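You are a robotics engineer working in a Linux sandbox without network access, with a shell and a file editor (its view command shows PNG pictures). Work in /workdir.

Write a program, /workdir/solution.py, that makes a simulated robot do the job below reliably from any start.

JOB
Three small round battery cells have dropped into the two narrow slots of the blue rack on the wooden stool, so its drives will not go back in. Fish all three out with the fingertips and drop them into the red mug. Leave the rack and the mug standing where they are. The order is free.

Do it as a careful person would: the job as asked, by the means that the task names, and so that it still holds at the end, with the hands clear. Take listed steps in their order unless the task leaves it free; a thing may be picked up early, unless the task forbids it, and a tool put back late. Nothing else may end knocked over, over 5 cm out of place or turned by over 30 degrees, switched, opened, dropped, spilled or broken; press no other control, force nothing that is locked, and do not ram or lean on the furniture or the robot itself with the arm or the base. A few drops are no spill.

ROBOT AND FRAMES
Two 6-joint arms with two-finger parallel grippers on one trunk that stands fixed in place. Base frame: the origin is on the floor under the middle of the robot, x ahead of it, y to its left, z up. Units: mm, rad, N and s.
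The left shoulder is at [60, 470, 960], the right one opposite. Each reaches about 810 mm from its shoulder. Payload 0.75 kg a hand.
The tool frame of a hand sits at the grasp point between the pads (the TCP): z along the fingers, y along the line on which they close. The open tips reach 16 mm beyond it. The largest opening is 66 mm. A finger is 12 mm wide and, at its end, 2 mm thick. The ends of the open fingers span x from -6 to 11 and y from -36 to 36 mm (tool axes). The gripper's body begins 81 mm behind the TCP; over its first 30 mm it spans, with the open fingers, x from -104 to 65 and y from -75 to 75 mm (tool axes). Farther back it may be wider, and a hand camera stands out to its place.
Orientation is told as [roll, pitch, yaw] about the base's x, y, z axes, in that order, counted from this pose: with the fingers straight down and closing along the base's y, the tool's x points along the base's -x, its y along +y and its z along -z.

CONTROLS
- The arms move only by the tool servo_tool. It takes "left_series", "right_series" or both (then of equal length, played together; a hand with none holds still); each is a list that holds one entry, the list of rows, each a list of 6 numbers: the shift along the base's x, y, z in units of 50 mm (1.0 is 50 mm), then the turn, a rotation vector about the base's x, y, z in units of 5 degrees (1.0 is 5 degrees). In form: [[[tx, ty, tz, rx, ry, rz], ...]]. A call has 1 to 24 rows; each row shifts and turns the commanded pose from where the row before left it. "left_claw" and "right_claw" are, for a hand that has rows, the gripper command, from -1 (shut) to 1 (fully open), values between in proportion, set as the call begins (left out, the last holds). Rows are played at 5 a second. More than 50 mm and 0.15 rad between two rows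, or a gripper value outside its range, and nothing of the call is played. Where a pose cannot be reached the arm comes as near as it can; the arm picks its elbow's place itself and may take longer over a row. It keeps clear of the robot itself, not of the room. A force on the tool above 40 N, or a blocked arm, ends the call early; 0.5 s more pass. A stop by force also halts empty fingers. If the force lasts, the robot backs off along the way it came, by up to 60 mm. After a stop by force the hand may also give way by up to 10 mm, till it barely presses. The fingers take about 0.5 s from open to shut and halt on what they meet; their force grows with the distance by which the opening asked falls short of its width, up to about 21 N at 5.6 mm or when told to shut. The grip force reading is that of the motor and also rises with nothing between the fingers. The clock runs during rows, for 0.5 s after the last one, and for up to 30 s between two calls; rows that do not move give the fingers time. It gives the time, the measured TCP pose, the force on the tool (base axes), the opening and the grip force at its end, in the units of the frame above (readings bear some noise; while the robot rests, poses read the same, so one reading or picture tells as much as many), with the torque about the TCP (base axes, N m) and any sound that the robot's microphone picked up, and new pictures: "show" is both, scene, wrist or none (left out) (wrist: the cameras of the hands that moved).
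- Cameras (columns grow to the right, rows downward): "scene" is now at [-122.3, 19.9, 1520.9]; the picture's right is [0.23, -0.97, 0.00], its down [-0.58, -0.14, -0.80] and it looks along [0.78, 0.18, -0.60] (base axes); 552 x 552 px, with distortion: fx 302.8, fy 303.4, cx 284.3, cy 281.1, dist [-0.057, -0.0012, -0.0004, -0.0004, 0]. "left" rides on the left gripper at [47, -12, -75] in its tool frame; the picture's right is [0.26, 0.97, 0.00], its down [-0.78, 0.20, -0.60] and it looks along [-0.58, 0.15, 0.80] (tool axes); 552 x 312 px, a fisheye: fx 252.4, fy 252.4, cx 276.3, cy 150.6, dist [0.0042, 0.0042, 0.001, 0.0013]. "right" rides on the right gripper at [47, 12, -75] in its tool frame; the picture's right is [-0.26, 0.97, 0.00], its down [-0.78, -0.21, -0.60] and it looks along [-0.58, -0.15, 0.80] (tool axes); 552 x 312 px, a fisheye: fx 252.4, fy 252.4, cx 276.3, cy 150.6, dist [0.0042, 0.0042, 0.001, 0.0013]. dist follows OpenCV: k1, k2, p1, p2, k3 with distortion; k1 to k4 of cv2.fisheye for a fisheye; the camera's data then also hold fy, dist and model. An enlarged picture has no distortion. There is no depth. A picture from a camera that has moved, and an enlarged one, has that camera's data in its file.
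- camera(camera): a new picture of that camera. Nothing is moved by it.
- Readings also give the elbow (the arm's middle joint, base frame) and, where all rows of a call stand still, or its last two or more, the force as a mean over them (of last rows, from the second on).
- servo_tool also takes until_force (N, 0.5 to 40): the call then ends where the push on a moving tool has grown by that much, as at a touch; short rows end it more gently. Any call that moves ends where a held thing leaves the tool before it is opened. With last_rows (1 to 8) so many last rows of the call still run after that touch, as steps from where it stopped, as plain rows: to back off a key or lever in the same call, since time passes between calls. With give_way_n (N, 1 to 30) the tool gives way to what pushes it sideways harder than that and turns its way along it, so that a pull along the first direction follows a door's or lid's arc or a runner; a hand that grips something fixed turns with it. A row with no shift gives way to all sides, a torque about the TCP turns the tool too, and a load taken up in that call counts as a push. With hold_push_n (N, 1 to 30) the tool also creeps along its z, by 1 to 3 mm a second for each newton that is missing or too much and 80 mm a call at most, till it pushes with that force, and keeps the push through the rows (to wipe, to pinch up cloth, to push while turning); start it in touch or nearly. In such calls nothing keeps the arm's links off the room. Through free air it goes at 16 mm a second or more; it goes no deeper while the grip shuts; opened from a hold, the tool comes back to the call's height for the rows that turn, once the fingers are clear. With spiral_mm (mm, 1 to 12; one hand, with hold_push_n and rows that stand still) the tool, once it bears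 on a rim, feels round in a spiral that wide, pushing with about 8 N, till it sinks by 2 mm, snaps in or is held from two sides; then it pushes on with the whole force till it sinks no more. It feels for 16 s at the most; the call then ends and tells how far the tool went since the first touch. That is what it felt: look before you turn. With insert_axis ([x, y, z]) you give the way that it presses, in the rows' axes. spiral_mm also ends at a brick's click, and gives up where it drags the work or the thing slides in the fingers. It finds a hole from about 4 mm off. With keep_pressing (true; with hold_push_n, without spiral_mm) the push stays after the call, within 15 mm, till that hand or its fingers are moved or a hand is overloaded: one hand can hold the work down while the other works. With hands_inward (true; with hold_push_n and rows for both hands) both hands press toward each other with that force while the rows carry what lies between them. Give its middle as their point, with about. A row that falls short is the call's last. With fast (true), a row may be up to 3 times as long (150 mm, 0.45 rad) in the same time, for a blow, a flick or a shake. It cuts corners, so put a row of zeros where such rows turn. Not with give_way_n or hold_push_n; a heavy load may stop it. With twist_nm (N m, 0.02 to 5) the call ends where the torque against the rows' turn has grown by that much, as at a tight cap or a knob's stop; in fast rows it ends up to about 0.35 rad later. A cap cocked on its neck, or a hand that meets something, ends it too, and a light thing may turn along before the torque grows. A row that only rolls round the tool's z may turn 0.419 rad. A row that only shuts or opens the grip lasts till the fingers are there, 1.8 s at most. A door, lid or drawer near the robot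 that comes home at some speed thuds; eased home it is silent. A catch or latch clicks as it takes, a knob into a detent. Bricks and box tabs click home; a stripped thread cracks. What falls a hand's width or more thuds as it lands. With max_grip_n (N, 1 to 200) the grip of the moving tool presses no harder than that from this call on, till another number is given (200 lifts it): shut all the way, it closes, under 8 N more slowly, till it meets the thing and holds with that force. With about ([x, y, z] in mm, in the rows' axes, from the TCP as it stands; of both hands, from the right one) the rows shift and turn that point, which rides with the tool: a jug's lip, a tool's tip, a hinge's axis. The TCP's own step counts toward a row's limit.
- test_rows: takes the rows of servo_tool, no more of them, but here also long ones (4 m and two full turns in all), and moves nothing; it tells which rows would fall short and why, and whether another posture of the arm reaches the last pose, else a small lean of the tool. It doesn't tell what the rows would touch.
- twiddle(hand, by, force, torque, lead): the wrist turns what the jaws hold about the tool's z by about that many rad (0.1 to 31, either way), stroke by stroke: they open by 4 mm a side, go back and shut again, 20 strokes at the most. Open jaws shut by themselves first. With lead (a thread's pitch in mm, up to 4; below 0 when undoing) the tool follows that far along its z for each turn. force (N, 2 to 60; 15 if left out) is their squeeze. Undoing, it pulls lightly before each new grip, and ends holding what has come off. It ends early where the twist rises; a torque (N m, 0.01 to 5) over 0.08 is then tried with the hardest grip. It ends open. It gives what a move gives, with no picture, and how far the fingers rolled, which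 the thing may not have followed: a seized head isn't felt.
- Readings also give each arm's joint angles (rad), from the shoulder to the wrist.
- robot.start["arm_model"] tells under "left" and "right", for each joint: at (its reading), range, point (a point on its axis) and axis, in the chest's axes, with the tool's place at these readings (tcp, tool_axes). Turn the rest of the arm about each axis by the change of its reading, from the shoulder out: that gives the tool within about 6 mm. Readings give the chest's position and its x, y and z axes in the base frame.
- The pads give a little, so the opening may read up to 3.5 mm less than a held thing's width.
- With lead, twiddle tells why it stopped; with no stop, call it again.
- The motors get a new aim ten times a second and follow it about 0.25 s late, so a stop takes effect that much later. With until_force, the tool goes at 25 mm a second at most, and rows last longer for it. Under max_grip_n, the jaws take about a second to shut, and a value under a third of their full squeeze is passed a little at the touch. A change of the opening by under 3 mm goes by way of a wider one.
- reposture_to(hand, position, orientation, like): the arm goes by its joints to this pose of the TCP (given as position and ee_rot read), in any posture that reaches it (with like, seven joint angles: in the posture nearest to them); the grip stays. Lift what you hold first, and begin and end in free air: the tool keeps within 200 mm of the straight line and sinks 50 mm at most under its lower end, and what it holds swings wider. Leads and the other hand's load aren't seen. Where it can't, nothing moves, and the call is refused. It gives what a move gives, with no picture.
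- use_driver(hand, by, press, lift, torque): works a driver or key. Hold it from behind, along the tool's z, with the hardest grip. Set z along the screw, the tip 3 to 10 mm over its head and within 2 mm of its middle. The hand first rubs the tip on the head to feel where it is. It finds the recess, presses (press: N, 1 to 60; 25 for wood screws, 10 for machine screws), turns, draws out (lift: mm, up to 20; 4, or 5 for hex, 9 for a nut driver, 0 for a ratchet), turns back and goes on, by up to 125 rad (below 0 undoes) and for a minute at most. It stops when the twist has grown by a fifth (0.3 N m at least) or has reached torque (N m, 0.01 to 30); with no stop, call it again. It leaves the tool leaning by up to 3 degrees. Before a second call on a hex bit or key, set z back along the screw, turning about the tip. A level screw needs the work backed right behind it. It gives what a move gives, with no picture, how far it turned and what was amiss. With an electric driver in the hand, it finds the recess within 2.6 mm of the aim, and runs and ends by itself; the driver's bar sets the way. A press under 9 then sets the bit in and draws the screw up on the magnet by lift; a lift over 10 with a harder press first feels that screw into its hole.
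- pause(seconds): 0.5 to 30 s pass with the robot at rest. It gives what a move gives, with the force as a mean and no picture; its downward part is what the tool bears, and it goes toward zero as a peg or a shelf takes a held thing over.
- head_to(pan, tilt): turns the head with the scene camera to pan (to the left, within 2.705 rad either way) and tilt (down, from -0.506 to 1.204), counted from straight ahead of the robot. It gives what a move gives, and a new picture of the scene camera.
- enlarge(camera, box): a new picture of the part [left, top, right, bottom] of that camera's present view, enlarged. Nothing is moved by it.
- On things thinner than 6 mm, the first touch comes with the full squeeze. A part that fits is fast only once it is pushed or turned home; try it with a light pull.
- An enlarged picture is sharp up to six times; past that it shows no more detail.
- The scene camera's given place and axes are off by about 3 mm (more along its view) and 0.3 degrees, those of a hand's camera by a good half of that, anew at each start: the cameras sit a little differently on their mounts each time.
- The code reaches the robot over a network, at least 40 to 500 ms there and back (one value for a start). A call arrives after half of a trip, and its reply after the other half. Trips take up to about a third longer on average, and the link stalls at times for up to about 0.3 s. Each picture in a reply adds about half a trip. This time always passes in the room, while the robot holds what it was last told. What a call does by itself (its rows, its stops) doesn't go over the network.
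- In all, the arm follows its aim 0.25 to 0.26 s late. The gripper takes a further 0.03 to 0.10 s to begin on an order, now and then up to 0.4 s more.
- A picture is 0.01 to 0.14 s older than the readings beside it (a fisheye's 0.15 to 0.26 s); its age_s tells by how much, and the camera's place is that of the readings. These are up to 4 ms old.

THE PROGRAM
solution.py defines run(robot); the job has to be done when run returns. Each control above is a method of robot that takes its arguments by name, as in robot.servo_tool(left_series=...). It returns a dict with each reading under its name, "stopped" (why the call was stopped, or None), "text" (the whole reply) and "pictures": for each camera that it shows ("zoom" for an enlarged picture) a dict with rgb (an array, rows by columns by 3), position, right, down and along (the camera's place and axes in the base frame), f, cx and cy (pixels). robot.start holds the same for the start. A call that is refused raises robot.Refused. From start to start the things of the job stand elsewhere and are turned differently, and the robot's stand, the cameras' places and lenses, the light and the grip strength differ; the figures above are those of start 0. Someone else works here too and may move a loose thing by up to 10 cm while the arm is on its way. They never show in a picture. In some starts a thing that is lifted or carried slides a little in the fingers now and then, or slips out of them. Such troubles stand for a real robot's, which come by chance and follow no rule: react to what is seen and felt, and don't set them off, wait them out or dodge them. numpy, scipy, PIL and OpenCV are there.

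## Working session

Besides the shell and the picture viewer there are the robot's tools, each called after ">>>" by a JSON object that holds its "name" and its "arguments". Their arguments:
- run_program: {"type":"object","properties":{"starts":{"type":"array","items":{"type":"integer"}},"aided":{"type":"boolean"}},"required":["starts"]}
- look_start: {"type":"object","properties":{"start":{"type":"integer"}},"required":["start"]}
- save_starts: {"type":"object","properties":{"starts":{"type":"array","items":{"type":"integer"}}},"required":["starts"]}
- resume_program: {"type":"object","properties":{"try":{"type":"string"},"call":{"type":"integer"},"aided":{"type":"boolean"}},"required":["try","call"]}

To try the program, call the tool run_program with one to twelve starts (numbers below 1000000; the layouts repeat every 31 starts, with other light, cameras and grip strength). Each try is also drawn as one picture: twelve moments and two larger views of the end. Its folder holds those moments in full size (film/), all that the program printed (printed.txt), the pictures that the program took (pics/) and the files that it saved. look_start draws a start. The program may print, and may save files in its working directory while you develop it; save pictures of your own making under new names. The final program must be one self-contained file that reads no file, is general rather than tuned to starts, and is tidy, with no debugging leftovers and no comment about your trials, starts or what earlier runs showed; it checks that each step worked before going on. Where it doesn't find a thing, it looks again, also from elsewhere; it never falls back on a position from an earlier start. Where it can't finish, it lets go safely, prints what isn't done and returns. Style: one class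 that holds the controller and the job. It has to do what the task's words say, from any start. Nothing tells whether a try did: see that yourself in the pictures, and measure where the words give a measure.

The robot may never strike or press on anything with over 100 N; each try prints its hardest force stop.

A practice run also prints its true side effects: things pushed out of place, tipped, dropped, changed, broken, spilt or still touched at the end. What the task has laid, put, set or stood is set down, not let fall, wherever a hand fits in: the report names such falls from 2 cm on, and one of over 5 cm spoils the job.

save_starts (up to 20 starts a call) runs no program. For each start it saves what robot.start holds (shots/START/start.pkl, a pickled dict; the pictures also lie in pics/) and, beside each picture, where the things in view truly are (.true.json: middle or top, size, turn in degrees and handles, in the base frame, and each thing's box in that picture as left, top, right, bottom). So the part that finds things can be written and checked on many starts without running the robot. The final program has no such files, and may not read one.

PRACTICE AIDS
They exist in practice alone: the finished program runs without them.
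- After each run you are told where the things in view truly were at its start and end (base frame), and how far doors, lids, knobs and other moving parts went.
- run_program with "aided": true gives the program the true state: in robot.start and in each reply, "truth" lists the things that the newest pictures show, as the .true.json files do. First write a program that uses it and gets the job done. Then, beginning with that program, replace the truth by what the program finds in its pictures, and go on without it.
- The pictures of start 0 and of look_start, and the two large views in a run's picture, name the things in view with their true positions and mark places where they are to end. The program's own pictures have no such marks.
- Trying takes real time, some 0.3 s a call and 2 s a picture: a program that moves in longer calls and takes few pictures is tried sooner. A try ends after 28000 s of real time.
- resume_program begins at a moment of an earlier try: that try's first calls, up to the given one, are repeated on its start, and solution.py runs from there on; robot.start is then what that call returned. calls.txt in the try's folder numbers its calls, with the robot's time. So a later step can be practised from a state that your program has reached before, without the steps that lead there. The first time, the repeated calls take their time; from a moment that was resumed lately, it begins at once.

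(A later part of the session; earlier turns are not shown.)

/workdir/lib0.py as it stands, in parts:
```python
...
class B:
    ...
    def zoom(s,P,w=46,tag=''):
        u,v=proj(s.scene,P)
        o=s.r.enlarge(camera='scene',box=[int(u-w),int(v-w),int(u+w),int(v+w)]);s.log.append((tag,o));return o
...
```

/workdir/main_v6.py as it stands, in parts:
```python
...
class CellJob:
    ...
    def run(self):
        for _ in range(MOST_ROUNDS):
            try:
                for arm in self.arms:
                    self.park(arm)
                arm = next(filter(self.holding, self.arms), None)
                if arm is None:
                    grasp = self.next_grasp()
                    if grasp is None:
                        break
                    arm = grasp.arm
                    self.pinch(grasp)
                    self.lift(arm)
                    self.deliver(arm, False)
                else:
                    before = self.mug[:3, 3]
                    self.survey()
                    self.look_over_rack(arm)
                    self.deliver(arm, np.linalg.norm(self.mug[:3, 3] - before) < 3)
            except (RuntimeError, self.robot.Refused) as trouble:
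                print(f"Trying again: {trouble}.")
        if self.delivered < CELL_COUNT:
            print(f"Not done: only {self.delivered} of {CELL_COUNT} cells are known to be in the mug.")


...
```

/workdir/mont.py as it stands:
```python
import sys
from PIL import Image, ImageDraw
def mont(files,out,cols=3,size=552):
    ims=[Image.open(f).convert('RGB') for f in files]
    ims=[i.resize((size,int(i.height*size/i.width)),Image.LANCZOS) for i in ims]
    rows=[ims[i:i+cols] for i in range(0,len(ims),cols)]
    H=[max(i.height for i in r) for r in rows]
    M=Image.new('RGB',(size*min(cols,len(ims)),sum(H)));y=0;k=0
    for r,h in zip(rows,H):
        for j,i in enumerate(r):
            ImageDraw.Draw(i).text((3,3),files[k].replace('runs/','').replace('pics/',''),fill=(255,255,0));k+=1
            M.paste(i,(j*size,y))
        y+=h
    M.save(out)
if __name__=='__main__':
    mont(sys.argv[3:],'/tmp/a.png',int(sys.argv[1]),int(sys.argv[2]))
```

```bash
cd /workdir && sed -n 420,760p main.py
```

```text
        """Where the tool truly is, as far as the pictures have told."""
        return shifted(self.forward(arm, self.joints(arm) + arm.bias[:6])[0], arm.bias[6:])

    def gap(self, arm):
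        return self.reading[arm.name + "_finger_gap"]

    def solve(self, arm, goal, near=None):
        """Joint readings that bring the true tool nearest to goal, and by how much it misses.

        At the edge of the arm's reach the lean gives way before the position does.
        """
        if near is None:
            near = [self.azimuth(arm, goal[:3, 3]) * arm.axes[0, 2], 0.7, 1.2, 0, 0.8, 0]
        joints, limits, weights = near, arm.limits.copy(), np.array([1, 1, 1, 30, 30, 30])
        for _ in range(30):
            # With the wrist nearly straight, the forearm would roll far for very little gain.
            limits[:, 3] = np.array([-1, 1]) * min(6 * max(joints[4], LEAST_WRIST) ** 2, 2.5) - arm.bias[3]
            joints = np.clip(joints, *limits)
            pose, jacobian = self.forward(arm, joints + arm.bias[:6])
            error = weights * step_between(shifted(pose, arm.bias[6:]), goal)
            change = lsq_linear(np.vstack([weights[:, None] * jacobian, 3 * np.eye(6)]), np.r_[error, np.zeros(6)],
                                np.clip(limits - joints, -0.3, 0.3), method="bvls").x
            joints = joints + change
            if np.abs(change).max() < 1e-4:
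                break
        return joints, np.linalg.norm(error)

    def reaches(self, arm, goal):
        return self.solve(arm, goal)[1] < 0.2

    @staticmethod
    def spare_reach(arm, positions, directions):
        """A quick test of reach: how much farther could the wrist be from the shoulder?"""
        shoulder, elbow, wrist = arm.pivots[[1, 2, 4]]
        forearm = turn(arm.axes[2] * (LEAST_ELBOW + arm.bias[2] - arm.zero[2])) @ (wrist - elbow)
        wrists = positions - arm.bias[6:] - np.linalg.norm(arm.tool[:3, 3] - wrist) * directions
        return np.linalg.norm(elbow + forearm - shoulder) - np.linalg.norm(wrists - shoulder, axis=-1)

    @staticmethod
    def azimuth(arm, point):
        offset = point - arm.bias[6:] - arm.pivots[1]
        return np.arctan2(offset[1], offset[0])

    def learn_pose(self, arm, seen, noise):
        """Take a tool pose that a picture showed into the arm's bias (a Kalman step)."""
        arm.doubt = arm.doubt + np.diag([0.002] * 6 + [1.0] * 3) ** 2
        slope = np.hstack([self.forward(arm, self.joints(arm) + arm.bias[:6])[1], np.eye(6, 3)])
        gain = arm.doubt @ slope.T @ np.linalg.inv(slope @ arm.doubt @ slope.T + np.diag(noise) ** 2)
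        before = arm.bias
        for _ in range(3):
            arm.bias = before + gain @ (step_between(self.pose(arm), seen) + slope @ (arm.bias - before))
        arm.doubt = arm.doubt - gain @ slope @ arm.doubt

    # ---------------------------------------------------------------- motion

    def play(self, arm, rows, gap=None):
        """Send rows (mm and rad), with the fingers' opening if one is given."""
        rows = (np.array(rows) / np.r_[[50] * 3, [np.radians(5)] * 3]).tolist()
        claw = {} if gap is None else {arm.name + "_claw": float(np.clip(2 * gap / FULL_GAP - 1, -1, 1))}
        for first in range(0, len(rows), 24):
            self.reading = self.robot.servo_tool(**{arm.name + "_series": [rows[first:first + 24]]}, **claw)
            if self.reading["stopped"] or "out of reach" in self.reading["text"]:
                arm.command, arm.in_step = self.joints(arm) - JOINT_LAG[0], False
                raise RuntimeError(self.reading["stopped"] or f"the {arm.name} arm fell short")

    def grip(self, arm, gap):
        self.play(arm, np.zeros((3, 6)), gap)

    def move(self, arm, goals, speed=150, gap=None):
        """Lead the true tool straight through the goals, with each joint's friction allowed for."""
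        start, target = self.pose(arm), self.joints(arm)
        turned_at, lag = target, target - arm.command
        commands = [arm.command]
        for goal in goals:
            step = step_between(start, goal)
            length = max(np.linalg.norm(step[:3]), 250 * np.linalg.norm(step[3:]))
            count = 1 + int(length / (0.2 * speed))
            for share in np.arange(1, count + 1) / count:
                last, target = target, self.solve(arm, nudged(start, step * share), target)[0]
                moving = np.abs(target - turned_at) > 0.001
                lag = np.where(moving, np.where(target > turned_at, *JOINT_LAG), lag)
                turned_at = np.where(moving, target, turned_at)
                if np.abs(last - lag - commands[-1]).max() > 0.01:
                    commands.append(last - lag)
                commands.append(target - lag)
            start = goal
        rows = []
        for first, second in zip(commands, commands[1:]):
            step = step_between(self.forward(arm, first)[0], self.forward(arm, second)[0])
            parts = 1 + int(max(np.linalg.norm(step[:3]) / 48, np.linalg.norm(step[3:]) / 0.14))
            rows += [step / parts] * parts
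        arm.command, arm.parked = commands[-1], False
        self.play(arm, rows + [np.zeros(6)], gap)
        if lag[1] == JOINT_LAG[0, 1]:       # after a descent, a miss tells how far the command is off
            miss = self.joints(arm) - target
            arm.command = arm.command + (0.3 * np.clip(miss, -0.03, 0.03) if arm.in_step else miss)
            arm.in_step = True

    def settle(self, arm, goal, tolerance, speed):
        """Come down to goal, anew if need be, until the fingertips are within tolerance (tool axes)."""
        way = [goal]
        for _ in range(4):
            self.move(arm, way, speed)
            if np.all(np.abs(to_local(goal, to_world(self.pose(arm), TIP)) - TIP) < tolerance):
                return
            way = [shifted(goal, 12 * UP), goal]
        raise RuntimeError(f"the {arm.name} hand does not come to rest at its goal")

    def park(self, arm):
        """Lift a hand clear and take it back, out of the head's sight."""
        azimuth = 0.72 * arm.axes[0, 2]
        goal = tips_at(leaning(azimuth, 0.2), arm.pivots[1] + 320 * heading(azimuth) + 90 * UP)
        if arm.command is None:             # a move by the joints makes the command known
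            joints = self.solve(arm, goal)[0]
            read = self.forward(arm, joints)[0]
            angles = Rotation.from_matrix(read[:3, :3] @ leaning(0, 0).T).as_euler("xyz")
            self.reading = self.robot.reposture_to(hand=arm.name, position=read[:3, 3].tolist(),
                                                   orientation=angles.tolist(), like=np.insert(joints, 2, 0).tolist())
            arm.command, arm.in_step = joints, not self.reading["stopped"]
        elif not arm.parked:
            pose = self.pose(arm)
            rise = max(self.rack[2, 3] + MUG_HEIGHT + 75 - pose[2, 3], 0)
            away = rise * (UP - pose[:3, 2] * [1, 1, 0])
            self.move(arm, [shifted(pose, 0.45 * rise * UP), shifted(pose, away)], 90)
            self.move(arm, [goal], 220)
        arm.parked = True

    # --------------------------------------------------------------- looking

    def scene_zoom(self, point, radius):
        """An enlarged head picture of what lies within radius of a point."""
        camera = self.scene
        offset = point - camera["position"]
        depth = offset @ camera["along"]
        plane = np.array([offset @ camera["right"], offset @ camera["down"]]) / depth
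        plane *= 1 + camera.get("dist", [0])[0] * (plane @ plane)
        middle, half = camera["f"] * plane + [camera["cx"], camera["cy"]], camera["f"] * radius / depth
        size = np.array(camera["rgb"].shape[1::-1])
        half = int(min(half, size.min() // 2))
        middle = np.clip(middle.astype(int), half, size - half)
        box = np.r_[middle - half, middle + half].tolist()
        return make_view(self.robot.enlarge(camera="scene", box=box)["pictures"]["zoom"])

    def seat_zoom(self):
        return self.scene_zoom(self.seat.centre + 35 * UP, self.seat.radius + 25)

    def hand_zoom(self, arm):
        """An undistorted picture from a hand, placed where the hand is believed to be."""
        height, width = self.robot.start["pictures"][arm.name]["rgb"].shape[:2]
        box = [(width - height) // 2, 0, (width + height) // 2, height]
        view = make_view(self.robot.enlarge(camera=arm.name, box=box)["pictures"]["zoom"])
        view.pose = self.pose(arm) @ arm.mount
        arm.calibrated = arm.calibrated or self.calibrate_camera(arm, view)
        self.mask_hand(arm, view)
        return view

    def mask_hand(self, arm, view):
        """Leave out the pixels of the fingers and of what they hold."""
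        parts = [arm.held] if self.holding(arm) else []
        for side in (-1, 1):
            points = finger_points(self.gap(arm), side)
            parts += [points[points[:, 2] > -45], points[points[:, 2] < -5]]
        for part in parts:
            view.usable[hull_mask(view, to_world(self.pose(arm), part), 5)] = 0

    def calibrate_camera(self, arm, view):
        """Find from the fingertips' outline how the camera sits on the hand."""
        tool, outline = self.pose(arm), finger_outline(self.gap(arm))
        guesses = [tool] + [tool @ pose_of(position=(x, 0, z)) for x, z in product((-3, 3), repeat=2)]
        fits = [fit_outline(view, lambda eye: outline, guess, [3, 3, 3, 0, 0, 0], (18, 12, 8, 4, 3))
                for guess in guesses]
        seen, share, _ = max(fits, key=lambda fit: fit[2])
        if share < 0.55:
            return False
        arm.mount = np.linalg.inv(seen) @ view.pose
        view.pose = tool @ arm.mount
        return True

    def locate_hand(self, arm, view):
        """Find from the rack's outline where the hand truly is."""
        bare = without_cells(view, self.cells)
        for reaches in ((12, 8, 5, 4), (50, 35, 25, 15, 10, 6, 4, 4), (90, 70, 50, 35, 25, 15, 10, 6, 4, 4)):
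            seen, share, count = fit_outline(bare, rack_outline, self.rack, [15] * 3 + [0.05] * 3, reaches)
            if share > 0.65 and count >= 25:
                view.pose = self.rack @ np.linalg.inv(seen) @ view.pose
                self.learn_pose(arm, view.pose @ np.linalg.inv(arm.mount), [0.2] * 3 + [0.002] * 3)
                return True
        return False

    def find_rack(self):
        """Try the blue patches of the head's picture, turning the head if none is the rack."""
        for pan, tilt in islice(self.gazes, 5):
            self.reading = self.robot.head_to(pan=pan, tilt=tilt)
            self.scene = self.reading["pictures"]["scene"]
            whole = make_view(self.scene)
            _, _, stats, middles = cv2.connectedComponentsWithStats((whole.blue > 0.18).astype(np.uint8))
            for label in 1 + np.argsort(-stats[1:, cv2.CC_STAT_AREA])[:4]:
                ray = rays_through(whole, middles[label])
                area = 4 * RACK_HALF[0] * (RACK_HALF[1] * abs(ray[2]) + 1.2 * RACK_HALF[2] * np.hypot(*ray[:2]))
                distance = whole.f * np.sqrt(area / stats[label, cv2.CC_STAT_AREA] / (ray @ whole.pose[:3, 2]) ** 3)
                if distance < 1600 and self.fit_rack_near(whole.pose[:3, 3] + distance * ray):
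                    return
        raise RuntimeError("the rack is not to be seen")

    def fit_rack_near(self, point):
        view = self.scene_zoom(point, 170)
        patches, _ = cv2.findContours((view.blue > 0.18).astype(np.uint8), cv2.RETR_EXTERNAL, cv2.CHAIN_APPROX_SIMPLE)
        patch = cv2.moments(cv2.convexHull(max(patches, key=cv2.contourArea))) if patches else {"m00": 0}
        if patch["m00"] < 1000:
            return False
        eye = view.pose[:3, 3]
        ray = rays_through(view, np.array([patch["m10"], patch["m01"]]) / patch["m00"])
        sight = ray * np.linalg.norm(point - eye)
        corners = np.array(list(product((-1, 1), repeat=3))) * (RACK_HALF - 1)
        fits = []
        for yaw in np.radians(np.arange(-90, 90, 15)):
            rotation = turn(UP * yaw)
            shape = cv2.convexHull(project(view, eye + sight + corners @ rotation.T).astype(np.float32))
            middle = eye + sight * np.sqrt(cv2.contourArea(shape) / patch["m00"])
            fits.append(fit_outline(view, rack_outline, pose_of(rotation, middle - UP * RACK_HALF),
                                    [30, 30, 30, 0, 0, 0.15], (20, 12, 6, 4, 3)))
        pose, share, count = max(fits, key=lambda fit: fit[2])
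        if share > 0.6 and count > 80:
            self.rack = pose
            return True
        return False

    def find_mug(self, view):
        """The mug's pose on the rack's table, as a head picture shows it, or None."""
        grid = np.array(list(product(range(-300, 301, 6), range(-300, 301, 6), (0,)))) + self.rack[:3, 3]
        eye = view.pose[:3, 3] - self.rack[:3, 3]
        facing = np.arctan2(eye[1], eye[0])
        wall = [MUG_RADIUS * heading(facing + a) + z * UP for a in np.linspace(-1.1, 1.1, 5) for z in (12, 50, 88)]
        mouth = [22 * heading(a) + MUG_HEIGHT * UP for a in np.arange(6.0)]
        red = (view.red > 0.5).astype(np.float32)
        pale = ((view.red < 0.22) & (view.blue < 0.05) & (view.rgb.min(2) > 80)).astype(np.float32)
        score = (sample(red, project(view, grid[:, None] + wall)).sum(1)
                 + sample(pale, project(view, grid[:, None] + mouth)).sum(1))
        guess = pose_of(position=grid[score.argmax()])
        pose, _, count = fit_outline(view, mug_outline, guess, [15, 15, 0, 0, 0, 0], (14, 8, 5, 4), 2)
        if count < 22:
            return None
        handle = np.where(hull_mask(view, self.mug_points(pose), 2), 0, np.sign(view.red - 0.42)).astype(np.float32)
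        yaws = np.radians(np.arange(0, 360, 5))
        poses = [nudged(pose, np.r_[0, 0, 0, 0, 0, yaw]) for yaw in yaws]
        pixels = project(view, np.array([to_world(trial, handle_points()) for trial in poses]))
        return poses[(sample(cv2.blur(handle, (7, 7)), pixels).sum(1) + 0.5 * np.cos(yaws - facing)).argmax()]

    @staticmethod
    def mug_points(pose):
        ring = MUG_RADIUS * heading(np.arange(24) * np.pi / 12)
        return to_world(pose, np.vstack([ring, ring + MUG_HEIGHT * UP]))

    def off_wood(self, view):
        """How far each pixel's hue is from that of the seat right round the rack."""
        logs = np.log(view.rgb + 5)
        hue = logs[..., :2] - logs[..., 1:]
        ring = project(view, to_world(self.rack, 100 * heading(np.arange(0, 6.28, 0.03))))[None]
        bare = (sample(view.usable, ring) > 0.99) & (sample(view.blue, ring) < 0) & (sample(view.red, ring) < 0.45)
        wood = sample(hue, ring)[bare] if bare.sum() >= 10 else hue[view.usable > 0]
        return np.linalg.norm(hue - np.median(wood, axis=0), axis=-1)

    def find_seat(self, view):
        """The stool's seat: the disc round the rack that holds most wood and least else."""
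        steps = np.arange(-400, 401, 5)
        grid = np.stack([*np.meshgrid(steps, steps), np.zeros((len(steps),) * 2)], -1) + self.rack[:3, 3]
        wood = np.where(self.off_wood(view) < 0.15, 1, -3).astype(np.float32)
        wood[(view.blue > 0.1) | (view.red > 0.45) | hull_mask(view, self.mug_points(self.mug), 2)] = 0
        plan = sample(wood, project(view, grid))
        best = -np.inf
        for cells in range(22, 50):
            disc = cv2.getStructuringElement(cv2.MORPH_ELLIPSE, (2 * cells + 1,) * 2).astype(np.float32)
            score = cv2.filter2D(plan, -1, disc, borderType=cv2.BORDER_CONSTANT)
            score[np.linalg.norm(grid - self.rack[:3, 3], axis=-1) > 5 * cells] = -np.inf
            if score.max() > best:
                best = score.max()
                self.seat = SimpleNamespace(centre=grid.reshape(-1, 3)[score.argmax()], radius=5 * cells)

    def mark_foreign(self, view, with_seat=True):
        """Mark pixels that are neither rack nor seat with 1, those that are with -1, the unsure with 0."""
        height, width = view.usable.shape
        rays = rays_through(view, np.stack(np.meshgrid(np.arange(width), np.arange(height)), -1))
        eye = view.pose[:3, 3]
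        view.depth, top, slot, side = cast_on_rack(to_local(self.rack, eye), rays @ self.rack[:3, :3])
        foreign = np.zeros((height, width), np.float32)
        if with_seat:
            reach = np.linalg.norm(eye + view.depth[..., None] * rays - self.seat.centre, axis=-1)
            foreign = np.clip((self.off_wood(view) - 0.2) / 0.06, -1, np.where(reach < self.seat.radius - 5, 1, 0))
            foreign[cv2.dilate((view.red > 0.58).astype(np.uint8), np.ones((5, 5))) > 0] = 0
            foreign[hull_mask(view, self.mug_points(self.mug), 3)] = 0
            handle = to_world(self.mug, handle_points())
            thickness = 22 * view.f / np.linalg.norm(handle[5] - eye)
            mask = cv2.polylines(np.zeros((height, width), np.uint8), [project(view, handle).astype(np.int32)],
                                 False, 1, int(thickness))
            foreign[mask > 0] = 0
            foreign[cv2.dilate((top | slot | side).astype(np.uint8), np.ones((5, 5))) > 0] = 0
        foreign[side] = -1.0 * (view.blue[side] > 0.15)
        for part in (top, slot):
            seen = view.blue[part & (view.usable > 0) & (view.blue > 0.05)]
            if len(seen) > 50:
                foreign[part] = np.clip(2 - 4.5 * view.blue[part] / np.median(seen), -1, 1)
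        view.foreign = (foreign * view.usable).astype(np.float32)

    def rate_cells(self, views, level, states, rows):
        """How well resting cells agree with the views, and how much of them is seen."""
        centres, axes = resting_cells(self.rack[2, 3] + level, states)
        support, seen = np.sum([cell_support(view, centres, axes, rows) for view in views], axis=0)
        core = np.linspace(CELL_RADIUS - CELL_HALF, CELL_HALF - CELL_RADIUS, 5)
        room = rack_distance(to_local(self.rack, centres[:, None] + core[:, None] * axes[:, None])).min(1)
        possible = room > CELL_RADIUS - 2
        if level == RACK_TOP:
            possible &= np.all(np.abs(to_local(self.rack, centres)[:, :2]) < RACK_HALF[:2], axis=1)
            possible &= room < CELL_RADIUS + 2
        return np.where(possible, support, -np.inf), seen

    def refine_cell(self, views, level, state, freedom):
        """Climb to the state that agrees best with the views."""
        moves = np.array(list(product(*[(0, -step, step) if step else (0,) for step in freedom])))
        for scale in (1, 1, 1, 0.5, 0.5, 0.5, 0.25, 0.25, 0.12, 0.12):
            trials = state + scale * moves
            support, seen = self.rate_cells(views, level, trials, 36)
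            best = support.argmax()
            state = trials[best]
        centres, axes = resting_cells(self.rack[2, 3] + level, state[None])
        return SimpleNamespace(centre=centres[0], axis=axes[0], level=level, state=state, freedom=freedom,
                               support=support[best], share=support[best] / max(seen[best], 1))

    def find_cells(self, views):
        """Explain the foreign patches of the views by cells that stand, lie or lean."""
        attitudes = (([0], [0], (2, 2, 0, 0), 1.0),
                     ([90], range(0, 360, 15), (2, 2, 0, 0.1), 1.0),
                     ([20, 40, 60, 75], range(0, 360, 30), (2, 2, 0.1, 0.15), 0.88))
        cells = []
        while len(cells) < CELL_COUNT:
            eyes, rays = self.foreign_rays(views)
            if not len(rays):
                break
            found = []
            for level, (tilts, azimuths, freedom, weight) in product((0, SLOT_FLOOR, RACK_TOP), attitudes):
                angles = np.radians(list(product(tilts, azimuths)))
                centres, axes = resting_cells(self.rack[2, 3] + level, np.c_[0 * angles, angles])
```

```bash
cd /workdir && sed -n 760,1090p main.py
```

```text
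                centres, axes = resting_cells(self.rack[2, 3] + level, np.c_[0 * angles, angles])
                anchors = centres + 14 * axes
                spots = eyes + rays * ((anchors[:, None, 2] - eyes[:, 2]) / rays[:, 2])[..., None]
                states = np.c_[(spots - anchors[:, None])[..., :2].reshape(-1, 2), angles.repeat(len(rays), 0)]
                support, _ = self.rate_cells(views, level, states, 8)
                if support.max() > 40:
                    cell = self.refine_cell(views, level, states[support.argmax()], freedom)
                    if cell.support > 120 and cell.share > 0.55:
                        found.append((weight * cell.support, cell))
            if not found:
                break
            cell = max(found, key=lambda entry: entry[0])[1]
            cells.append(cell)
            for view in views:
                covered = hull_mask(view, cell_points(cell.centre, cell.axis), 3)
                view.foreign[covered] = np.minimum(view.foreign[covered], 0)
        return cells

    @staticmethod
    def foreign_rays(views):
        """Origins and directions of rays through the middles of the foreign patches."""
        eyes, rays = [], []
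        for view in views:
            inside = cv2.distanceTransform((view.foreign > 0).astype(np.uint8), cv2.DIST_L2, 3)
            ridge = (inside * view.depth / view.f > 2) & (inside > cv2.dilate(inside, np.ones((5, 5))) - 1.2)
            pixels = np.argwhere(ridge)[:, ::-1]
            pixels = pixels[::1 + len(pixels) // 100]
            rays.append(rays_through(view, pixels))
            eyes.append(np.tile(view.pose[:3, 3], (len(pixels), 1)))
        return np.vstack(eyes), np.vstack(rays)

    def rack_in_place(self, view):
        """Refit the rack in a head picture; False if it is hidden or has been moved."""
        seen, _, count = fit_outline(view, rack_outline, self.rack, [10, 10, 0, 0, 0, 0.1], (15, 8, 4, 3))
        step = step_between(self.rack, seen)
        if count < 70 or np.linalg.norm(step[:3]) > 4 or abs(step[5]) > 0.03:
            return False
        self.rack = seen
        return True

    def survey(self):
        """With the hands parked, find rack, mug and seat afresh; gives the head's view of them."""
        for _ in range(3):
            seat = self.seat
            if seat is None:
                self.find_rack()
                for arm in self.arms:
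                    self.forget_bias(arm)
            view = self.seat_zoom() if seat else self.scene_zoom(self.rack[:3, 3], 300)
            mug = self.find_mug(view) if seat is None or self.rack_in_place(view) else None
            if mug is not None:
                self.mug = mug
                if seat:
                    return view
                self.find_seat(view)
                return self.seat_zoom()
            self.seat = None
        raise RuntimeError("the mug is not to be seen")

    def look_over_rack(self, arm):
        """Bring a hand above the rack, and measure its camera and its true place there."""
        top = to_world(self.rack, RACK_TOP * UP)
        azimuth = self.azimuth(arm, top)
        for height, swing in ((125, 0), (150, 0.25), (105, -0.25)):
            poses = (tips_at(leaning(azimuth + swing, 0.2), top + height * UP - back * heading(azimuth))
                     for back in range(50, 300, 15))
            goal = next((pose for pose in poses if self.spare_reach(arm, pose[:3, 3], pose[:3, 2]) > 10), None)
            if goal is None:
                continue
            self.move(arm, [goal], 200, None if self.holding(arm) else FULL_GAP)
            view = self.hand_zoom(arm)
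            if arm.calibrated and self.locate_hand(arm, view):
                return view
        raise RuntimeError(f"the {arm.name} hand's camera does not make out the rack")

    # -------------------------------------------------------------- planning

    def clearance(self, points, cells):
        """Distance of points from the seat, the rack, the mug and the given cells."""
        distances = [points[..., 2] - self.rack[2, 3] + 3, rack_distance(to_local(self.rack, points)),
                     mug_distance(to_local(self.mug, points)) - 2]
        return np.min(distances + [cell_distance(cell, points) for cell in cells], axis=0)

    def trial_grasps(self, arm, cell, width):
        """Ways to pinch a cell across this width: tool axes, fingertip places, holds and merits."""
        by_ends = width == CELL_LENGTH
        offsets = range(-6, 7) if by_ends else (-18, -14, -9, -4, 0, 4, 9, 12, 15, 18, 21, 23.5)
        depths = (0, 2, 4) if by_ends else (3, 5, 7, 10, 15, 20)
        lean, swing, offset, depth = np.array(list(product(
            np.radians(np.arange(4, 62, 4)), np.radians(np.arange(-75, 76, 5)), offsets, depths))).T
        azimuth = self.azimuth(arm, cell.centre)
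        fingers = heading(azimuth + swing) * np.sin(lean)[:, None] - np.outer(np.cos(lean), UP)
        axis = self.rack[:3, 0] if by_ends and cell.level == SLOT_FLOOR else cell.axis
        across = unit(np.cross(fingers, axis))
        closing = np.cross(across, fingers) if by_ends else across
        sideways = closing @ heading(azimuth + np.pi / 2)
        closing[sideways < 0] *= -1
        rotations = np.stack([np.cross(closing, fingers), closing, fingers], -1)
        tips = cell.centre + offset[:, None] * (across if by_ends else axis) + depth[:, None] * fingers
        spare = self.spare_reach(arm, tips - rotations @ TIP, fingers)
        # How far the cell could slide toward the tips before it leaves the pads.
        cosine = fingers @ cell.axis
        overlap = depth + np.abs(cosine) * np.minimum(CELL_HALF + offset * np.sign(cosine),
                                                      6 / np.sqrt(1.001 - cosine ** 2))
        merits = (0.3 * np.minimum(overlap, 7) + 0.22 * np.minimum(overlap, 21) - 0.1 * np.maximum(7 - depth, 0)
                  - 0.12 * np.abs(offset) * np.hypot(*cell.axis[:2]) - 0.1 * np.maximum(16 - spare, 0)
                  - 2 * lean - np.arccos(np.minimum(np.abs(sideways), 1)) - 3 * np.abs(closing[:, 2]))
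        firm = np.abs(closing @ cell.axis) > 0.95 if by_ends else (depth <= 10) | (np.abs(cosine) < 0.7)
        keep = firm & (spare > 4) & (self.clearance(tips, []) > 1.5)
        return rotations[keep], tips[keep], np.c_[offset, depth][keep], merits[keep]

    def plan_grasp(self, arm, cell, width):
        """The best grasp of a cell from which this arm also gets it into the mug, or None."""
        rotations, tips, holds, merits = self.trial_grasps(arm, cell, width)

        def room_for(points, cells):
            placed = tips[:, None] + (points - TIP) @ rotations.transpose(0, 2, 1)
            return self.clearance(placed, cells).min(1)

        gaps = width + np.array([6, 8, 11, 14, 20])
        corners = [finger_point(gaps[1], *station, 1) for station in product((-1, 1), (0, 9, 18), (0, 1))]
        rough = room_for(np.array(corners), self.cells)
        keep = np.argsort(-merits - np.minimum(rough, 4) - 3 * np.minimum(rough, 0))[:1500]
        rotations, tips, holds, merits = rotations[keep], tips[keep], holds[keep], merits[keep]
        shut_and_nearing = np.vstack([hand_points(width - 2), hand_points(gaps[1]) - [0, 0, 35]])
        rooms = np.minimum([room_for(hand_points(gap), self.cells) for gap in gaps], room_for(shut_and_nearing, []))
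        scores = np.where(rooms > 0.5, merits + np.minimum(rooms, 4) + 0.15 * rooms, -np.inf)
        best, tried = None, set()
        for index in np.argsort(-scores, axis=None)[:600]:
            g, k = np.unravel_index(index, scores.shape)
            if scores[g, k] <= (best.score if best else -np.inf):
                break
            pose = tips_at(rotations[k], tips[k])
            if tuple(holds[k]) in tried or not self.reaches(arm, pose):
                continue
            tried.add(tuple(holds[k]))
            release = self.plan_release(arm, held_points(pose, cell), width)
            if release and (best is None or scores[g, k] - release.risk > best.score):
                best = SimpleNamespace(arm=arm, cell=cell, pose=pose, width=width, gap=gaps[g],
                                       room=rooms[g, k], score=scores[g, k] - release.risk)
        return best

    def best_grasp(self, arms):
        """The best grasp of any cell: by its sides or, where there is no room for that, by its ends."""
        for width in (2 * CELL_RADIUS, CELL_LENGTH):
            grasps = [self.plan_grasp(arm, cell, width) for arm in arms for cell in self.cells]
            if any(grasps):
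                return max(filter(None, grasps), key=lambda grasp: grasp.score)
        return None

    def plan_release(self, arm, held, width):
        """A low pose that puts the held cell (points, tool frame) into the mug's mouth, or None."""
        mouth = to_world(self.mug, MUG_HEIGHT * UP)
        azimuth = self.azimuth(arm, mouth)
        shorts, heights = np.array(list(product(range(0, 21, 2), range(-38, 12, 2)))).T
        options = []
        for lean in np.radians(np.arange(16, 71, 2)):
            rotation = leaning(azimuth, lean)
            cell = held @ rotation.T
            places = (mouth - np.r_[cell.mean(0)[:2], cell[:, 2].min()]
                      - np.outer(shorts, heading(azimuth)) + np.outer(heights, UP))
            rooms = MUG_RADIUS - MUG_WALL - np.linalg.norm((places[:, None] + cell - mouth)[..., :2], axis=-1).max(1)
            fit = np.flatnonzero((rooms > 3) & (self.spare_reach(arm, places, rotation[:, 2]) > 0))
            hand = places[fit, None] + hand_points(width + 10) @ rotation.T
            for k in fit[self.clearance(hand, self.cells).min(1) > 7]:
                merit = min(rooms[k], 12) - 0.3 * shorts[k] - 0.1 * places[k, 2] - 3 * lean
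                options.append(SimpleNamespace(pose=pose_of(rotation, places[k]), merit=merit, room=rooms[k],
                                               risk=0.6 * max(8 - rooms[k], 0) + 0.08 * max(heights[k] + 15, 0)))
        options.sort(key=lambda option: -option.merit)
        return next((option for option in options if self.reaches(arm, option.pose)), None)

    def next_grasp(self):
        """Look for the cells that are not yet in the mug; gives the best grasp of one, or None."""
        for index, arm in enumerate(self.arms):
            views = [self.survey(), self.look_over_rack(arm)]
            self.mark_foreign(views[0])
            self.mark_foreign(views[1], with_seat=False)
            self.cells = self.find_cells(views)
            self.delivered = min(self.delivered, CELL_COUNT - len(self.cells))
            best = self.best_grasp(self.arms[index:])
            if best and best.arm is arm:
                return best
            self.park(arm)
            if self.delivered == CELL_COUNT:
                break
        return None

    # ------------------------------------------------------------------- job

    def holding(self, arm):
        return arm.held is not None and -7 < self.gap(arm) - arm.width < 4

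    def let_go(self, arm):
        self.grip(arm, max(arm.width, self.gap(arm)) + 8)
        arm.held = None

    def pinch(self, grasp):
        """Close in on a cell by looks of the hand's camera, and shut the fingers on it."""
        arm, cell, goal = grasp.arm, grasp.cell, grasp.pose
        fingers = goal[:3, 2]
        top = max(cell_points(cell.centre, cell.axis)[:, 2].max(), self.rack[2, 3] + RACK_TOP - 5)
        free = (top + 7 - to_world(goal, TIP)[2]) / -fingers[2]
        self.move(arm, [shifted(goal, -(free + 45) * fingers), shifted(goal, -(free + 15) * fingers)], 120, grasp.gap)
        on_seat = cell.level == 0
        for back in (free, free / 3, 0):
            view = self.hand_zoom(arm)
            if not on_seat and not self.locate_hand(arm, view):
                raise RuntimeError("the rack is not where it was seen")
            self.mark_foreign(view, with_seat=on_seat)
            step = 1.5 if on_seat else 0.3
            seen = self.refine_cell([view], cell.level, cell.state, (step, step, 0, 0))
            if seen.share < 0.4:
                raise RuntimeError("the cell is not where it was seen")
            if on_seat:                     # too little of the rack shows, so the cell is the guide
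                goal, cell = shifted(goal, seen.centre - cell.centre), seen
            tolerance = (4, np.clip(grasp.room, 1.5, 2.5), 6 if back else 3.5)
            self.settle(arm, shifted(goal, -back * fingers), tolerance, 40)
        arm.held, arm.width = held_points(self.pose(arm), cell), grasp.width
        arm.taken_at = np.linalg.inv(self.rack) @ self.pose(arm)
        self.grip(arm, 0)
        if not self.holding(arm):
            self.let_go(arm)
            raise RuntimeError("the fingers did not close on the cell")
        self.cells = [other for other in self.cells if other is not grasp.cell]

    def raised(self, arm, pose, level):
        """The pose, raised until the fingers and the held cell hang that high above the seat."""
        points = np.vstack([arm.held, finger_points(arm.width, -1), finger_points(arm.width, 1)])
        return shifted(pose, max(self.rack[2, 3] + level - to_world(pose, points)[:, 2].min(), 0) * UP)

    def carry_over(self, arm, goal):
        """Take the held cell to above a pose, higher than the mug all the way."""
        start = self.pose(arm)
        step = step_between(start, goal)
        self.move(arm, [self.raised(arm, nudged(start, step * share), CARRY_HEIGHT) for share in (0.33, 0.67, 1)], 150)

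    def lift(self, arm):
        pose = self.pose(arm)
        self.move(arm, [self.raised(arm, shifted(pose, 15 * UP), RACK_TOP + 6)], 70)
        self.move(arm, [self.raised(arm, pose, CARRY_HEIGHT)], 120)
        if not self.holding(arm):
            raise RuntimeError("the cell slipped out while it was lifted")
        view = self.seat_zoom()
        if not self.rack_in_place(view):
            raise RuntimeError("the rack is not seen in its place")
        mug = self.find_mug(view)
        if mug is not None and np.linalg.norm(mug[:3, 3] - self.mug[:3, 3]) > 8:
            raise RuntimeError("the mug is not seen in its place")
        self.locate_hand(arm, self.hand_zoom(arm))

    def put_back(self, arm):
        """Set the held cell down where it was taken."""
        pose = self.rack @ arm.taken_at
        self.carry_over(arm, pose)
        self.move(arm, [self.raised(arm, pose, RACK_TOP + 15)], 120)
        self.move(arm, [pose], 40)
        self.let_go(arm)

    def deliver(self, arm, mug_confirmed):
        """Take the held cell to the mug, aim by the hand's camera and let go inside the mouth."""
        release = self.plan_release(arm, arm.held, arm.width)
        if release is None:
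            self.put_back(arm)
            raise RuntimeError(f"the mug is out of the {arm.name} arm's reach")
        self.carry_over(arm, release.pose)
        self.move(arm, [release.pose], 70)
        view = self.hand_zoom(arm)
        seen, share, count = fit_outline(view, mug_outline, self.mug, [10, 10, 6, 0, 0, 0], (40, 25, 14, 8, 5), 2.5)
        if share > 0.5 and count >= 10:
            release.pose = shifted(release.pose, (seen[:3, 3] - self.mug[:3, 3]) * [1, 1, 0])
        elif not mug_confirmed:
            raise RuntimeError("the mug is not where it was seen")
        if np.linalg.norm((self.pose(arm) - release.pose)[:2, 3]) > max(release.room - 3, 4):
            self.settle(arm, release.pose, (5, 4, 5), 60)
        if not self.holding(arm):
            raise RuntimeError("the cell slipped out on the way to the mug")
        self.let_go(arm)
        self.delivered += 1

    def move_one_cell(self):
        """Bring one more cell to the mug; True if there is none left that can be taken."""
        for arm in self.arms:
            self.park(arm)
        for arm in filter(self.holding, self.arms):
            before = self.mug[:3, 3]
            self.survey()
            self.look_over_rack(arm)
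            self.deliver(arm, mug_confirmed=np.linalg.norm(self.mug[:3, 3] - before) < 3)
            return False
        grasp = self.next_grasp()
        if grasp is None:
            return True
        self.pinch(grasp)
        self.lift(grasp.arm)
        self.deliver(grasp.arm, mug_confirmed=False)
        return False

    def clear_hands(self):
        for arm in self.arms:
            if self.holding(arm):
                self.put_back(arm)
            self.park(arm)
        return True

    def repeat(self, step, most):
        """Run a step until it reports that it is through, but no more than so many times."""
        for _ in range(most):
            try:
                if step():
                    return
            except (RuntimeError, self.robot.Refused) as trouble:
                print(f"Setback: {trouble}.")

    def run(self):
        self.repeat(self.move_one_cell, MOST_ROUNDS)
        self.repeat(self.clear_hands, 3)
        if self.delivered < CELL_COUNT:
            print(f"Not done: only {self.delivered} of {CELL_COUNT} cells are known to be in the mug.")


def run(robot):
    CellJob(robot).run()
```

```bash
cd /workdir && cp main.py main_v11.py && python3 - <<'EOF'
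s=open('main.py').read()
old='''        for arm in filter(self.holding, self.arms):
            before = self.mug[:3, 3]
'''
new='''        arm = next(filter(self.holding, self.arms), None)
        if arm:                             # a setback came while a cell was in the fingers
            before = self.mug[:3, 3]
'''
assert s.count(old)==1
s=s.replace(old,new)
open('main.py','w').write(s)
EOF
cp main.py solution.py && python3 -c "import ast;ast.parse(open('solution.py').read())" && python3 -m pyflakes solution.py; cmp main.py solution.py && echo same; cat rel.py
```

```text
same
# montage of the wrist pictures in which the mug fills the view (the releases)
import sys,glob,json,numpy as np
from PIL import Image
from mont import mont
F=[]
for d in sorted(sum((glob.glob(a) for a in sys.argv[1:]),[])):
    S=[]
    for f in sorted(glob.glob(d+'/pics/*zoom.png')):
        a=np.asarray(Image.open(f).convert('RGB'),float)[:230:4,150:400:4];S.append((((a[...,0]-a[...,1:].max(2))/(a.max(2)+10)>.5).mean(),f))
    F+=sorted(f for _,f in sorted(S)[-3:])
mont(F,'/tmp/r.png',9,170)
python3.13: No module named pyflakes
```

>>> {"name": "run_program", "arguments": {"starts": [112,113,114,115,116,117,118,119,120,121,122,123]}}

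```text
start 112: the program ran to its end; ended at 111 s after 73 calls; force stops 0; side effects: none; picture: runs/021_start112/film.png
truly, at the start (base frame, mm): rechargeable cell middle [566.0, -42.0, 769.0], turned -45.0 degrees; mug middle [643.0, 45.0, 786.0], turned 11.0 degrees; rechargeable cell middle [523.0, 0.0, 769.0], turned -45.0 degrees; rechargeable cell middle [544.0, -22.0, 791.0], turned -45.0 degrees; disk rack middle [523.0, -42.0, 761.0], turned -45.0 degrees
truly, at the end (base frame, mm): rechargeable cell middle [626.0, 26.0, 767.0], turned -87.0 degrees; mug middle [643.0, 45.0, 786.0], turned 11.0 degrees; rechargeable cell middle [624.0, 46.0, 753.0], turned -47.0 degrees; rechargeable cell middle [638.0, 34.0, 753.0], turned 143.0 degrees; disk rack middle [523.0, -42.0, 761.0], turned -45.0 degrees

start 113: the program ran to its end; ended at 133 s after 73 calls; force stops 0; side effects: none; picture: runs/021_start113/film.png
truly, at the start (base frame, mm): rechargeable cell middle [530.0, -78.0, 769.0], turned -45.0 degrees; mug middle [576.0, 46.0, 786.0], turned -1.0 degrees; rechargeable cell middle [488.0, -35.0, 769.0], turned -45.0 degrees; rechargeable cell middle [509.0, -57.0, 791.0], turned -45.0 degrees; disk rack middle [488.0, -78.0, 761.0], turned -45.0 degrees
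truly, at the end (base frame, mm): mug middle [576.0, 45.0, 786.0], turned -1.0 degrees; disk rack middle [488.0, -78.0, 761.0], turned -45.0 degrees

start 114: the program ran to its end; ended at 107 s after 73 calls; force stops 0; side effects: none; picture: runs/021_start114/film.png
truly, at the start (base frame, mm): mug middle [566.0, 45.0, 786.0], turned -30.0 degrees; rechargeable cell middle [488.0, -35.0, 769.0], turned -45.0 degrees; rechargeable cell middle [509.0, -57.0, 791.0], turned -45.0 degrees; disk rack middle [488.0, -78.0, 761.0], turned -45.0 degrees
truly, at the end (base frame, mm): mug middle [566.0, 45.0, 786.0], turned -30.0 degrees; disk rack middle [488.0, -78.0, 761.0], turned -45.0 degrees

start 115: the program ran to its end; ended at 115 s after 73 calls; force stops 0; side effects: none; picture: runs/021_start115/film.png
truly, at the start (base frame, mm): rechargeable cell middle [566.0, -113.0, 769.0], turned -45.0 degrees; mug middle [608.0, -11.0, 786.0], turned -46.0 degrees; rechargeable cell middle [523.0, -71.0, 769.0], turned -45.0 degrees; rechargeable cell middle [544.0, -92.0, 791.0], turned -45.0 degrees; disk rack middle [523.0, -113.0, 761.0], turned -45.0 degrees
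truly, at the end (base frame, mm): mug middle [608.0, -11.0, 786.0], turned -46.0 degrees; rechargeable cell middle [613.0, 21.0, 771.0], turned -46.0 degrees; disk rack middle [523.0, -113.0, 761.0], turned -45.0 degrees

start 116: the program ran to its end; ended at 152 s after 78 calls; force stops 0; side effects: none; picture: runs/021_start116/film.png
truly, at the start (base frame, mm): rechargeable cell middle [530.0, -7.0, 769.0], turned -45.0 degrees; mug middle [599.0, 79.0, 786.0], turned -141.0 degrees; rechargeable cell middle [488.0, 35.0, 769.0], turned -45.0 degrees; rechargeable cell middle [509.0, 14.0, 791.0], turned -45.0 degrees; disk rack middle [488.0, -7.0, 761.0], turned -45.0 degrees
truly, at the end (base frame, mm): mug middle [599.0, 78.0, 786.0], turned -141.0 degrees; disk rack middle [488.0, -7.0, 761.0], turned -45.0 degrees

start 117: the program ran to its end; ended at 119 s after 73 calls; force stops 0; side effects: none; picture: runs/021_start117/film.png
truly, at the start (base frame, mm): rechargeable cell middle [530.0, -7.0, 769.0], turned -45.0 degrees; mug middle [613.0, 47.0, 786.0], turned -60.0 degrees; rechargeable cell middle [488.0, 35.0, 769.0], turned -45.0 degrees; rechargeable cell middle [509.0, 14.0, 791.0], turned -45.0 degrees; disk rack middle [488.0, -7.0, 761.0], turned -45.0 degrees
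truly, at the end (base frame, mm): rechargeable cell middle [598.0, 78.0, 753.0], turned -65.0 degrees; mug middle [613.0, 47.0, 786.0], turned -60.0 degrees; rechargeable cell middle [600.0, 57.0, 753.0], turned -51.0 degrees; rechargeable cell middle [618.0, 72.0, 784.0], turned -47.0 degrees; disk rack middle [488.0, -7.0, 761.0], turned -45.0 degrees

start 118: the program ran to its end; ended at 103 s after 73 calls; force stops 0; side effects: none; picture: runs/021_start118/film.png
truly, at the start (base frame, mm): rechargeable cell middle [530.0, -78.0, 769.0], turned -45.0 degrees; mug middle [620.0, -3.0, 786.0], turned 20.0 degrees; rechargeable cell middle [488.0, -35.0, 769.0], turned -45.0 degrees; rechargeable cell middle [509.0, -57.0, 791.0], turned -45.0 degrees; disk rack middle [488.0, -78.0, 761.0], turned -45.0 degrees
truly, at the end (base frame, mm): mug middle [620.0, -3.0, 786.0], turned 20.0 degrees; rechargeable cell middle [592.0, -8.0, 753.0], turned -26.0 degrees; disk rack middle [488.0, -78.0, 761.0], turned -45.0 degrees

start 119: the program ran to its end; ended at 99 s after 73 calls; force stops 0; side effects: none; picture: runs/021_start119/film.png
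truly, at the start (base frame, mm): rechargeable cell middle [530.0, -78.0, 769.0], turned -45.0 degrees; mug middle [567.0, 42.0, 786.0], turned 118.0 degrees; rechargeable cell middle [488.0, -35.0, 769.0], turned -45.0 degrees; rechargeable cell middle [509.0, -57.0, 791.0], turned -45.0 degrees; disk rack middle [488.0, -78.0, 761.0], turned -45.0 degrees
truly, at the end (base frame, mm): mug middle [567.0, 42.0, 786.0], turned 118.0 degrees; disk rack middle [488.0, -78.0, 761.0], turned -45.0 degrees

start 120: the program ran to its end; ended at 118 s after 73 calls; force stops 0; side effects: none; picture: runs/021_start120/film.png
truly, at the start (base frame, mm): rechargeable cell middle [530.0, -78.0, 769.0], turned -45.0 degrees; mug middle [538.0, 70.0, 786.0], turned -44.0 degrees; rechargeable cell middle [488.0, -35.0, 769.0], turned -45.0 degrees; rechargeable cell middle [509.0, -57.0, 791.0], turned -45.0 degrees; disk rack middle [488.0, -78.0, 761.0], turned -45.0 degrees
truly, at the end (base frame, mm): mug middle [537.0, 69.0, 786.0], turned -44.0 degrees; disk rack middle [488.0, -78.0, 761.0], turned -45.0 degrees

start 121: the program ran to its end; ended at 100 s after 73 calls; force stops 0; side effects: none; picture: runs/021_start121/film.png
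truly, at the start (base frame, mm): rechargeable cell middle [530.0, -78.0, 769.0], turned -45.0 degrees; mug middle [589.0, 55.0, 786.0], turned 58.0 degrees; rechargeable cell middle [488.0, -35.0, 769.0], turned -45.0 degrees; rechargeable cell middle [509.0, -57.0, 791.0], turned -45.0 degrees; disk rack middle [488.0, -78.0, 761.0], turned -45.0 degrees
truly, at the end (base frame, mm): mug middle [589.0, 55.0, 786.0], turned 58.0 degrees; disk rack middle [488.0, -78.0, 761.0], turned -45.0 degrees

start 122: the program ran to its end; ended at 117 s after 73 calls; force stops 0; side effects: none; picture: runs/021_start122/film.png
truly, at the start (base frame, mm): rechargeable cell middle [566.0, -113.0, 769.0], turned -45.0 degrees; mug middle [598.0, 1.0, 786.0], turned 124.0 degrees; rechargeable cell middle [523.0, -71.0, 769.0], turned -45.0 degrees; rechargeable cell middle [544.0, -92.0, 791.0], turned -45.0 degrees; disk rack middle [523.0, -113.0, 761.0], turned -45.0 degrees
truly, at the end (base frame, mm): mug middle [598.0, 1.0, 786.0], turned 124.0 degrees; disk rack middle [523.0, -113.0, 761.0], turned -45.0 degrees

start 123: the program ran to its end; ended at 106 s after 73 calls; force stops 0; side effects: none; picture: runs/021_start123/film.png
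truly, at the start (base frame, mm): rechargeable cell middle [566.0, -42.0, 769.0], turned -45.0 degrees; mug middle [641.0, 76.0, 786.0], turned 59.0 degrees; rechargeable cell middle [523.0, 0.0, 769.0], turned -45.0 degrees; rechargeable cell middle [544.0, -22.0, 791.0], turned -45.0 degrees; disk rack middle [523.0, -42.0, 761.0], turned -45.0 degrees
truly, at the end (base frame, mm): mug middle [640.0, 75.0, 786.0], turned 59.0 degrees; disk rack middle [523.0, -42.0, 761.0], turned -45.0 degrees
```

```bash
cd /workdir && for d in runs/021_*; do echo "$d: $(wc -c < $d/printed.txt) bytes printed"; cat $d/printed.txt; done; python3 rel.py 'runs/021_*'; ls runs/021_start113/ runs/021_start113/film
```

```text
runs/021_start112: 0 bytes printed
runs/021_start113: 0 bytes printed
runs/021_start114: 0 bytes printed
runs/021_start115: 0 bytes printed
runs/021_start116: 0 bytes printed
runs/021_start117: 0 bytes printed
runs/021_start118: 0 bytes printed
runs/021_start119: 0 bytes printed
runs/021_start120: 0 bytes printed
runs/021_start121: 0 bytes printed
runs/021_start122: 0 bytes printed
runs/021_start123: 0 bytes printed
runs/021_start113/:
calls.txt
film
film.png
pics
printed.txt
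solution.py

runs/021_start113/film:
00_0s.png
01_10s.png
02_27s.png
03_39s.png
04_52s.png
05_66s.png
06_72s.png
07_85s.png
08_97s.png
09_110s.png
10_124s.png
11_133s.png
```

View /tmp/r.png

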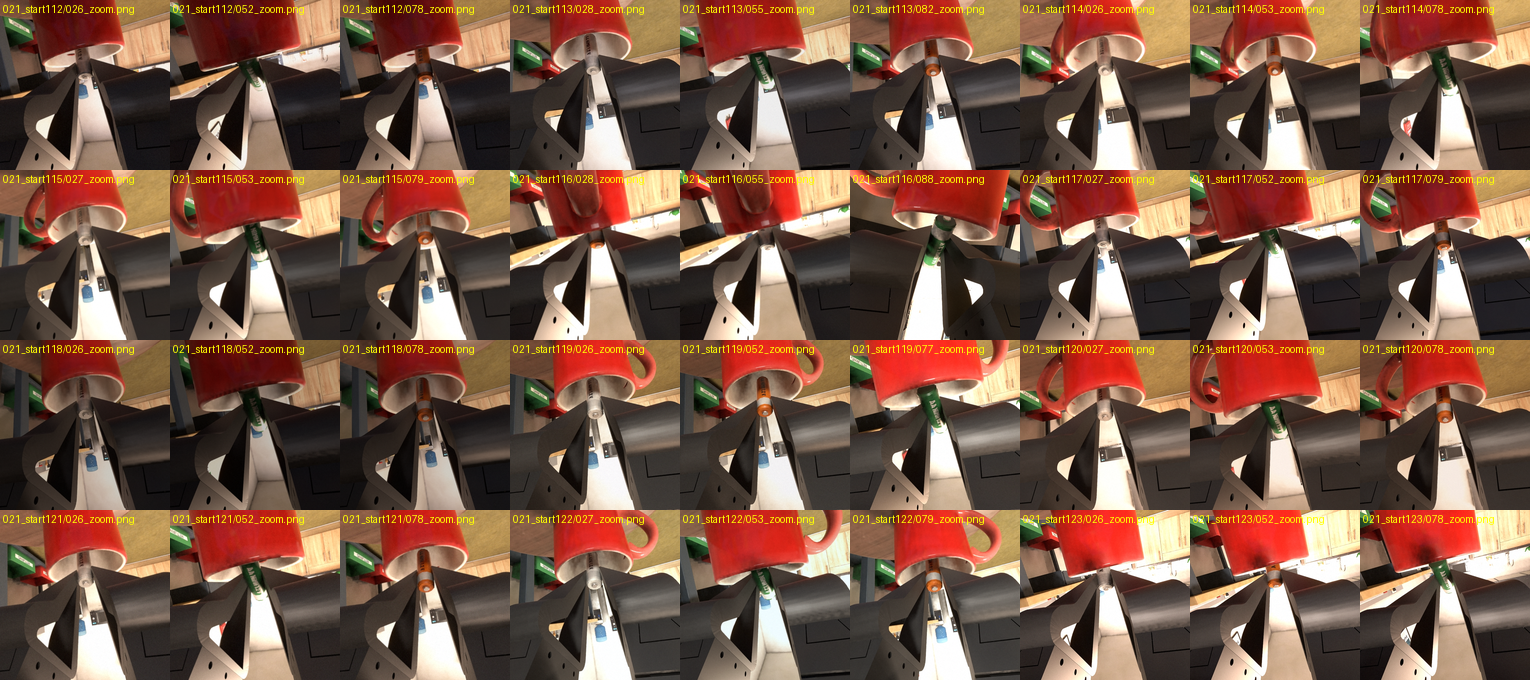

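```bash
cd /workdir && cat > ends.py <<'EOF'
# montage of the last head zoom and the last hand zoom of each try
import sys,glob,json
from mont import mont
F=[]
for d in sorted(sum((glob.glob(a) for a in sys.argv[1:]),[])):
    Z=sorted(glob.glob(d+'/pics/*zoom.png'))
    F+=Z[-2:]
mont(F,'/tmp/e.png',6,260)
EOF
python3 ends.py 'runs/021_*'
```

```text
(no output)
```

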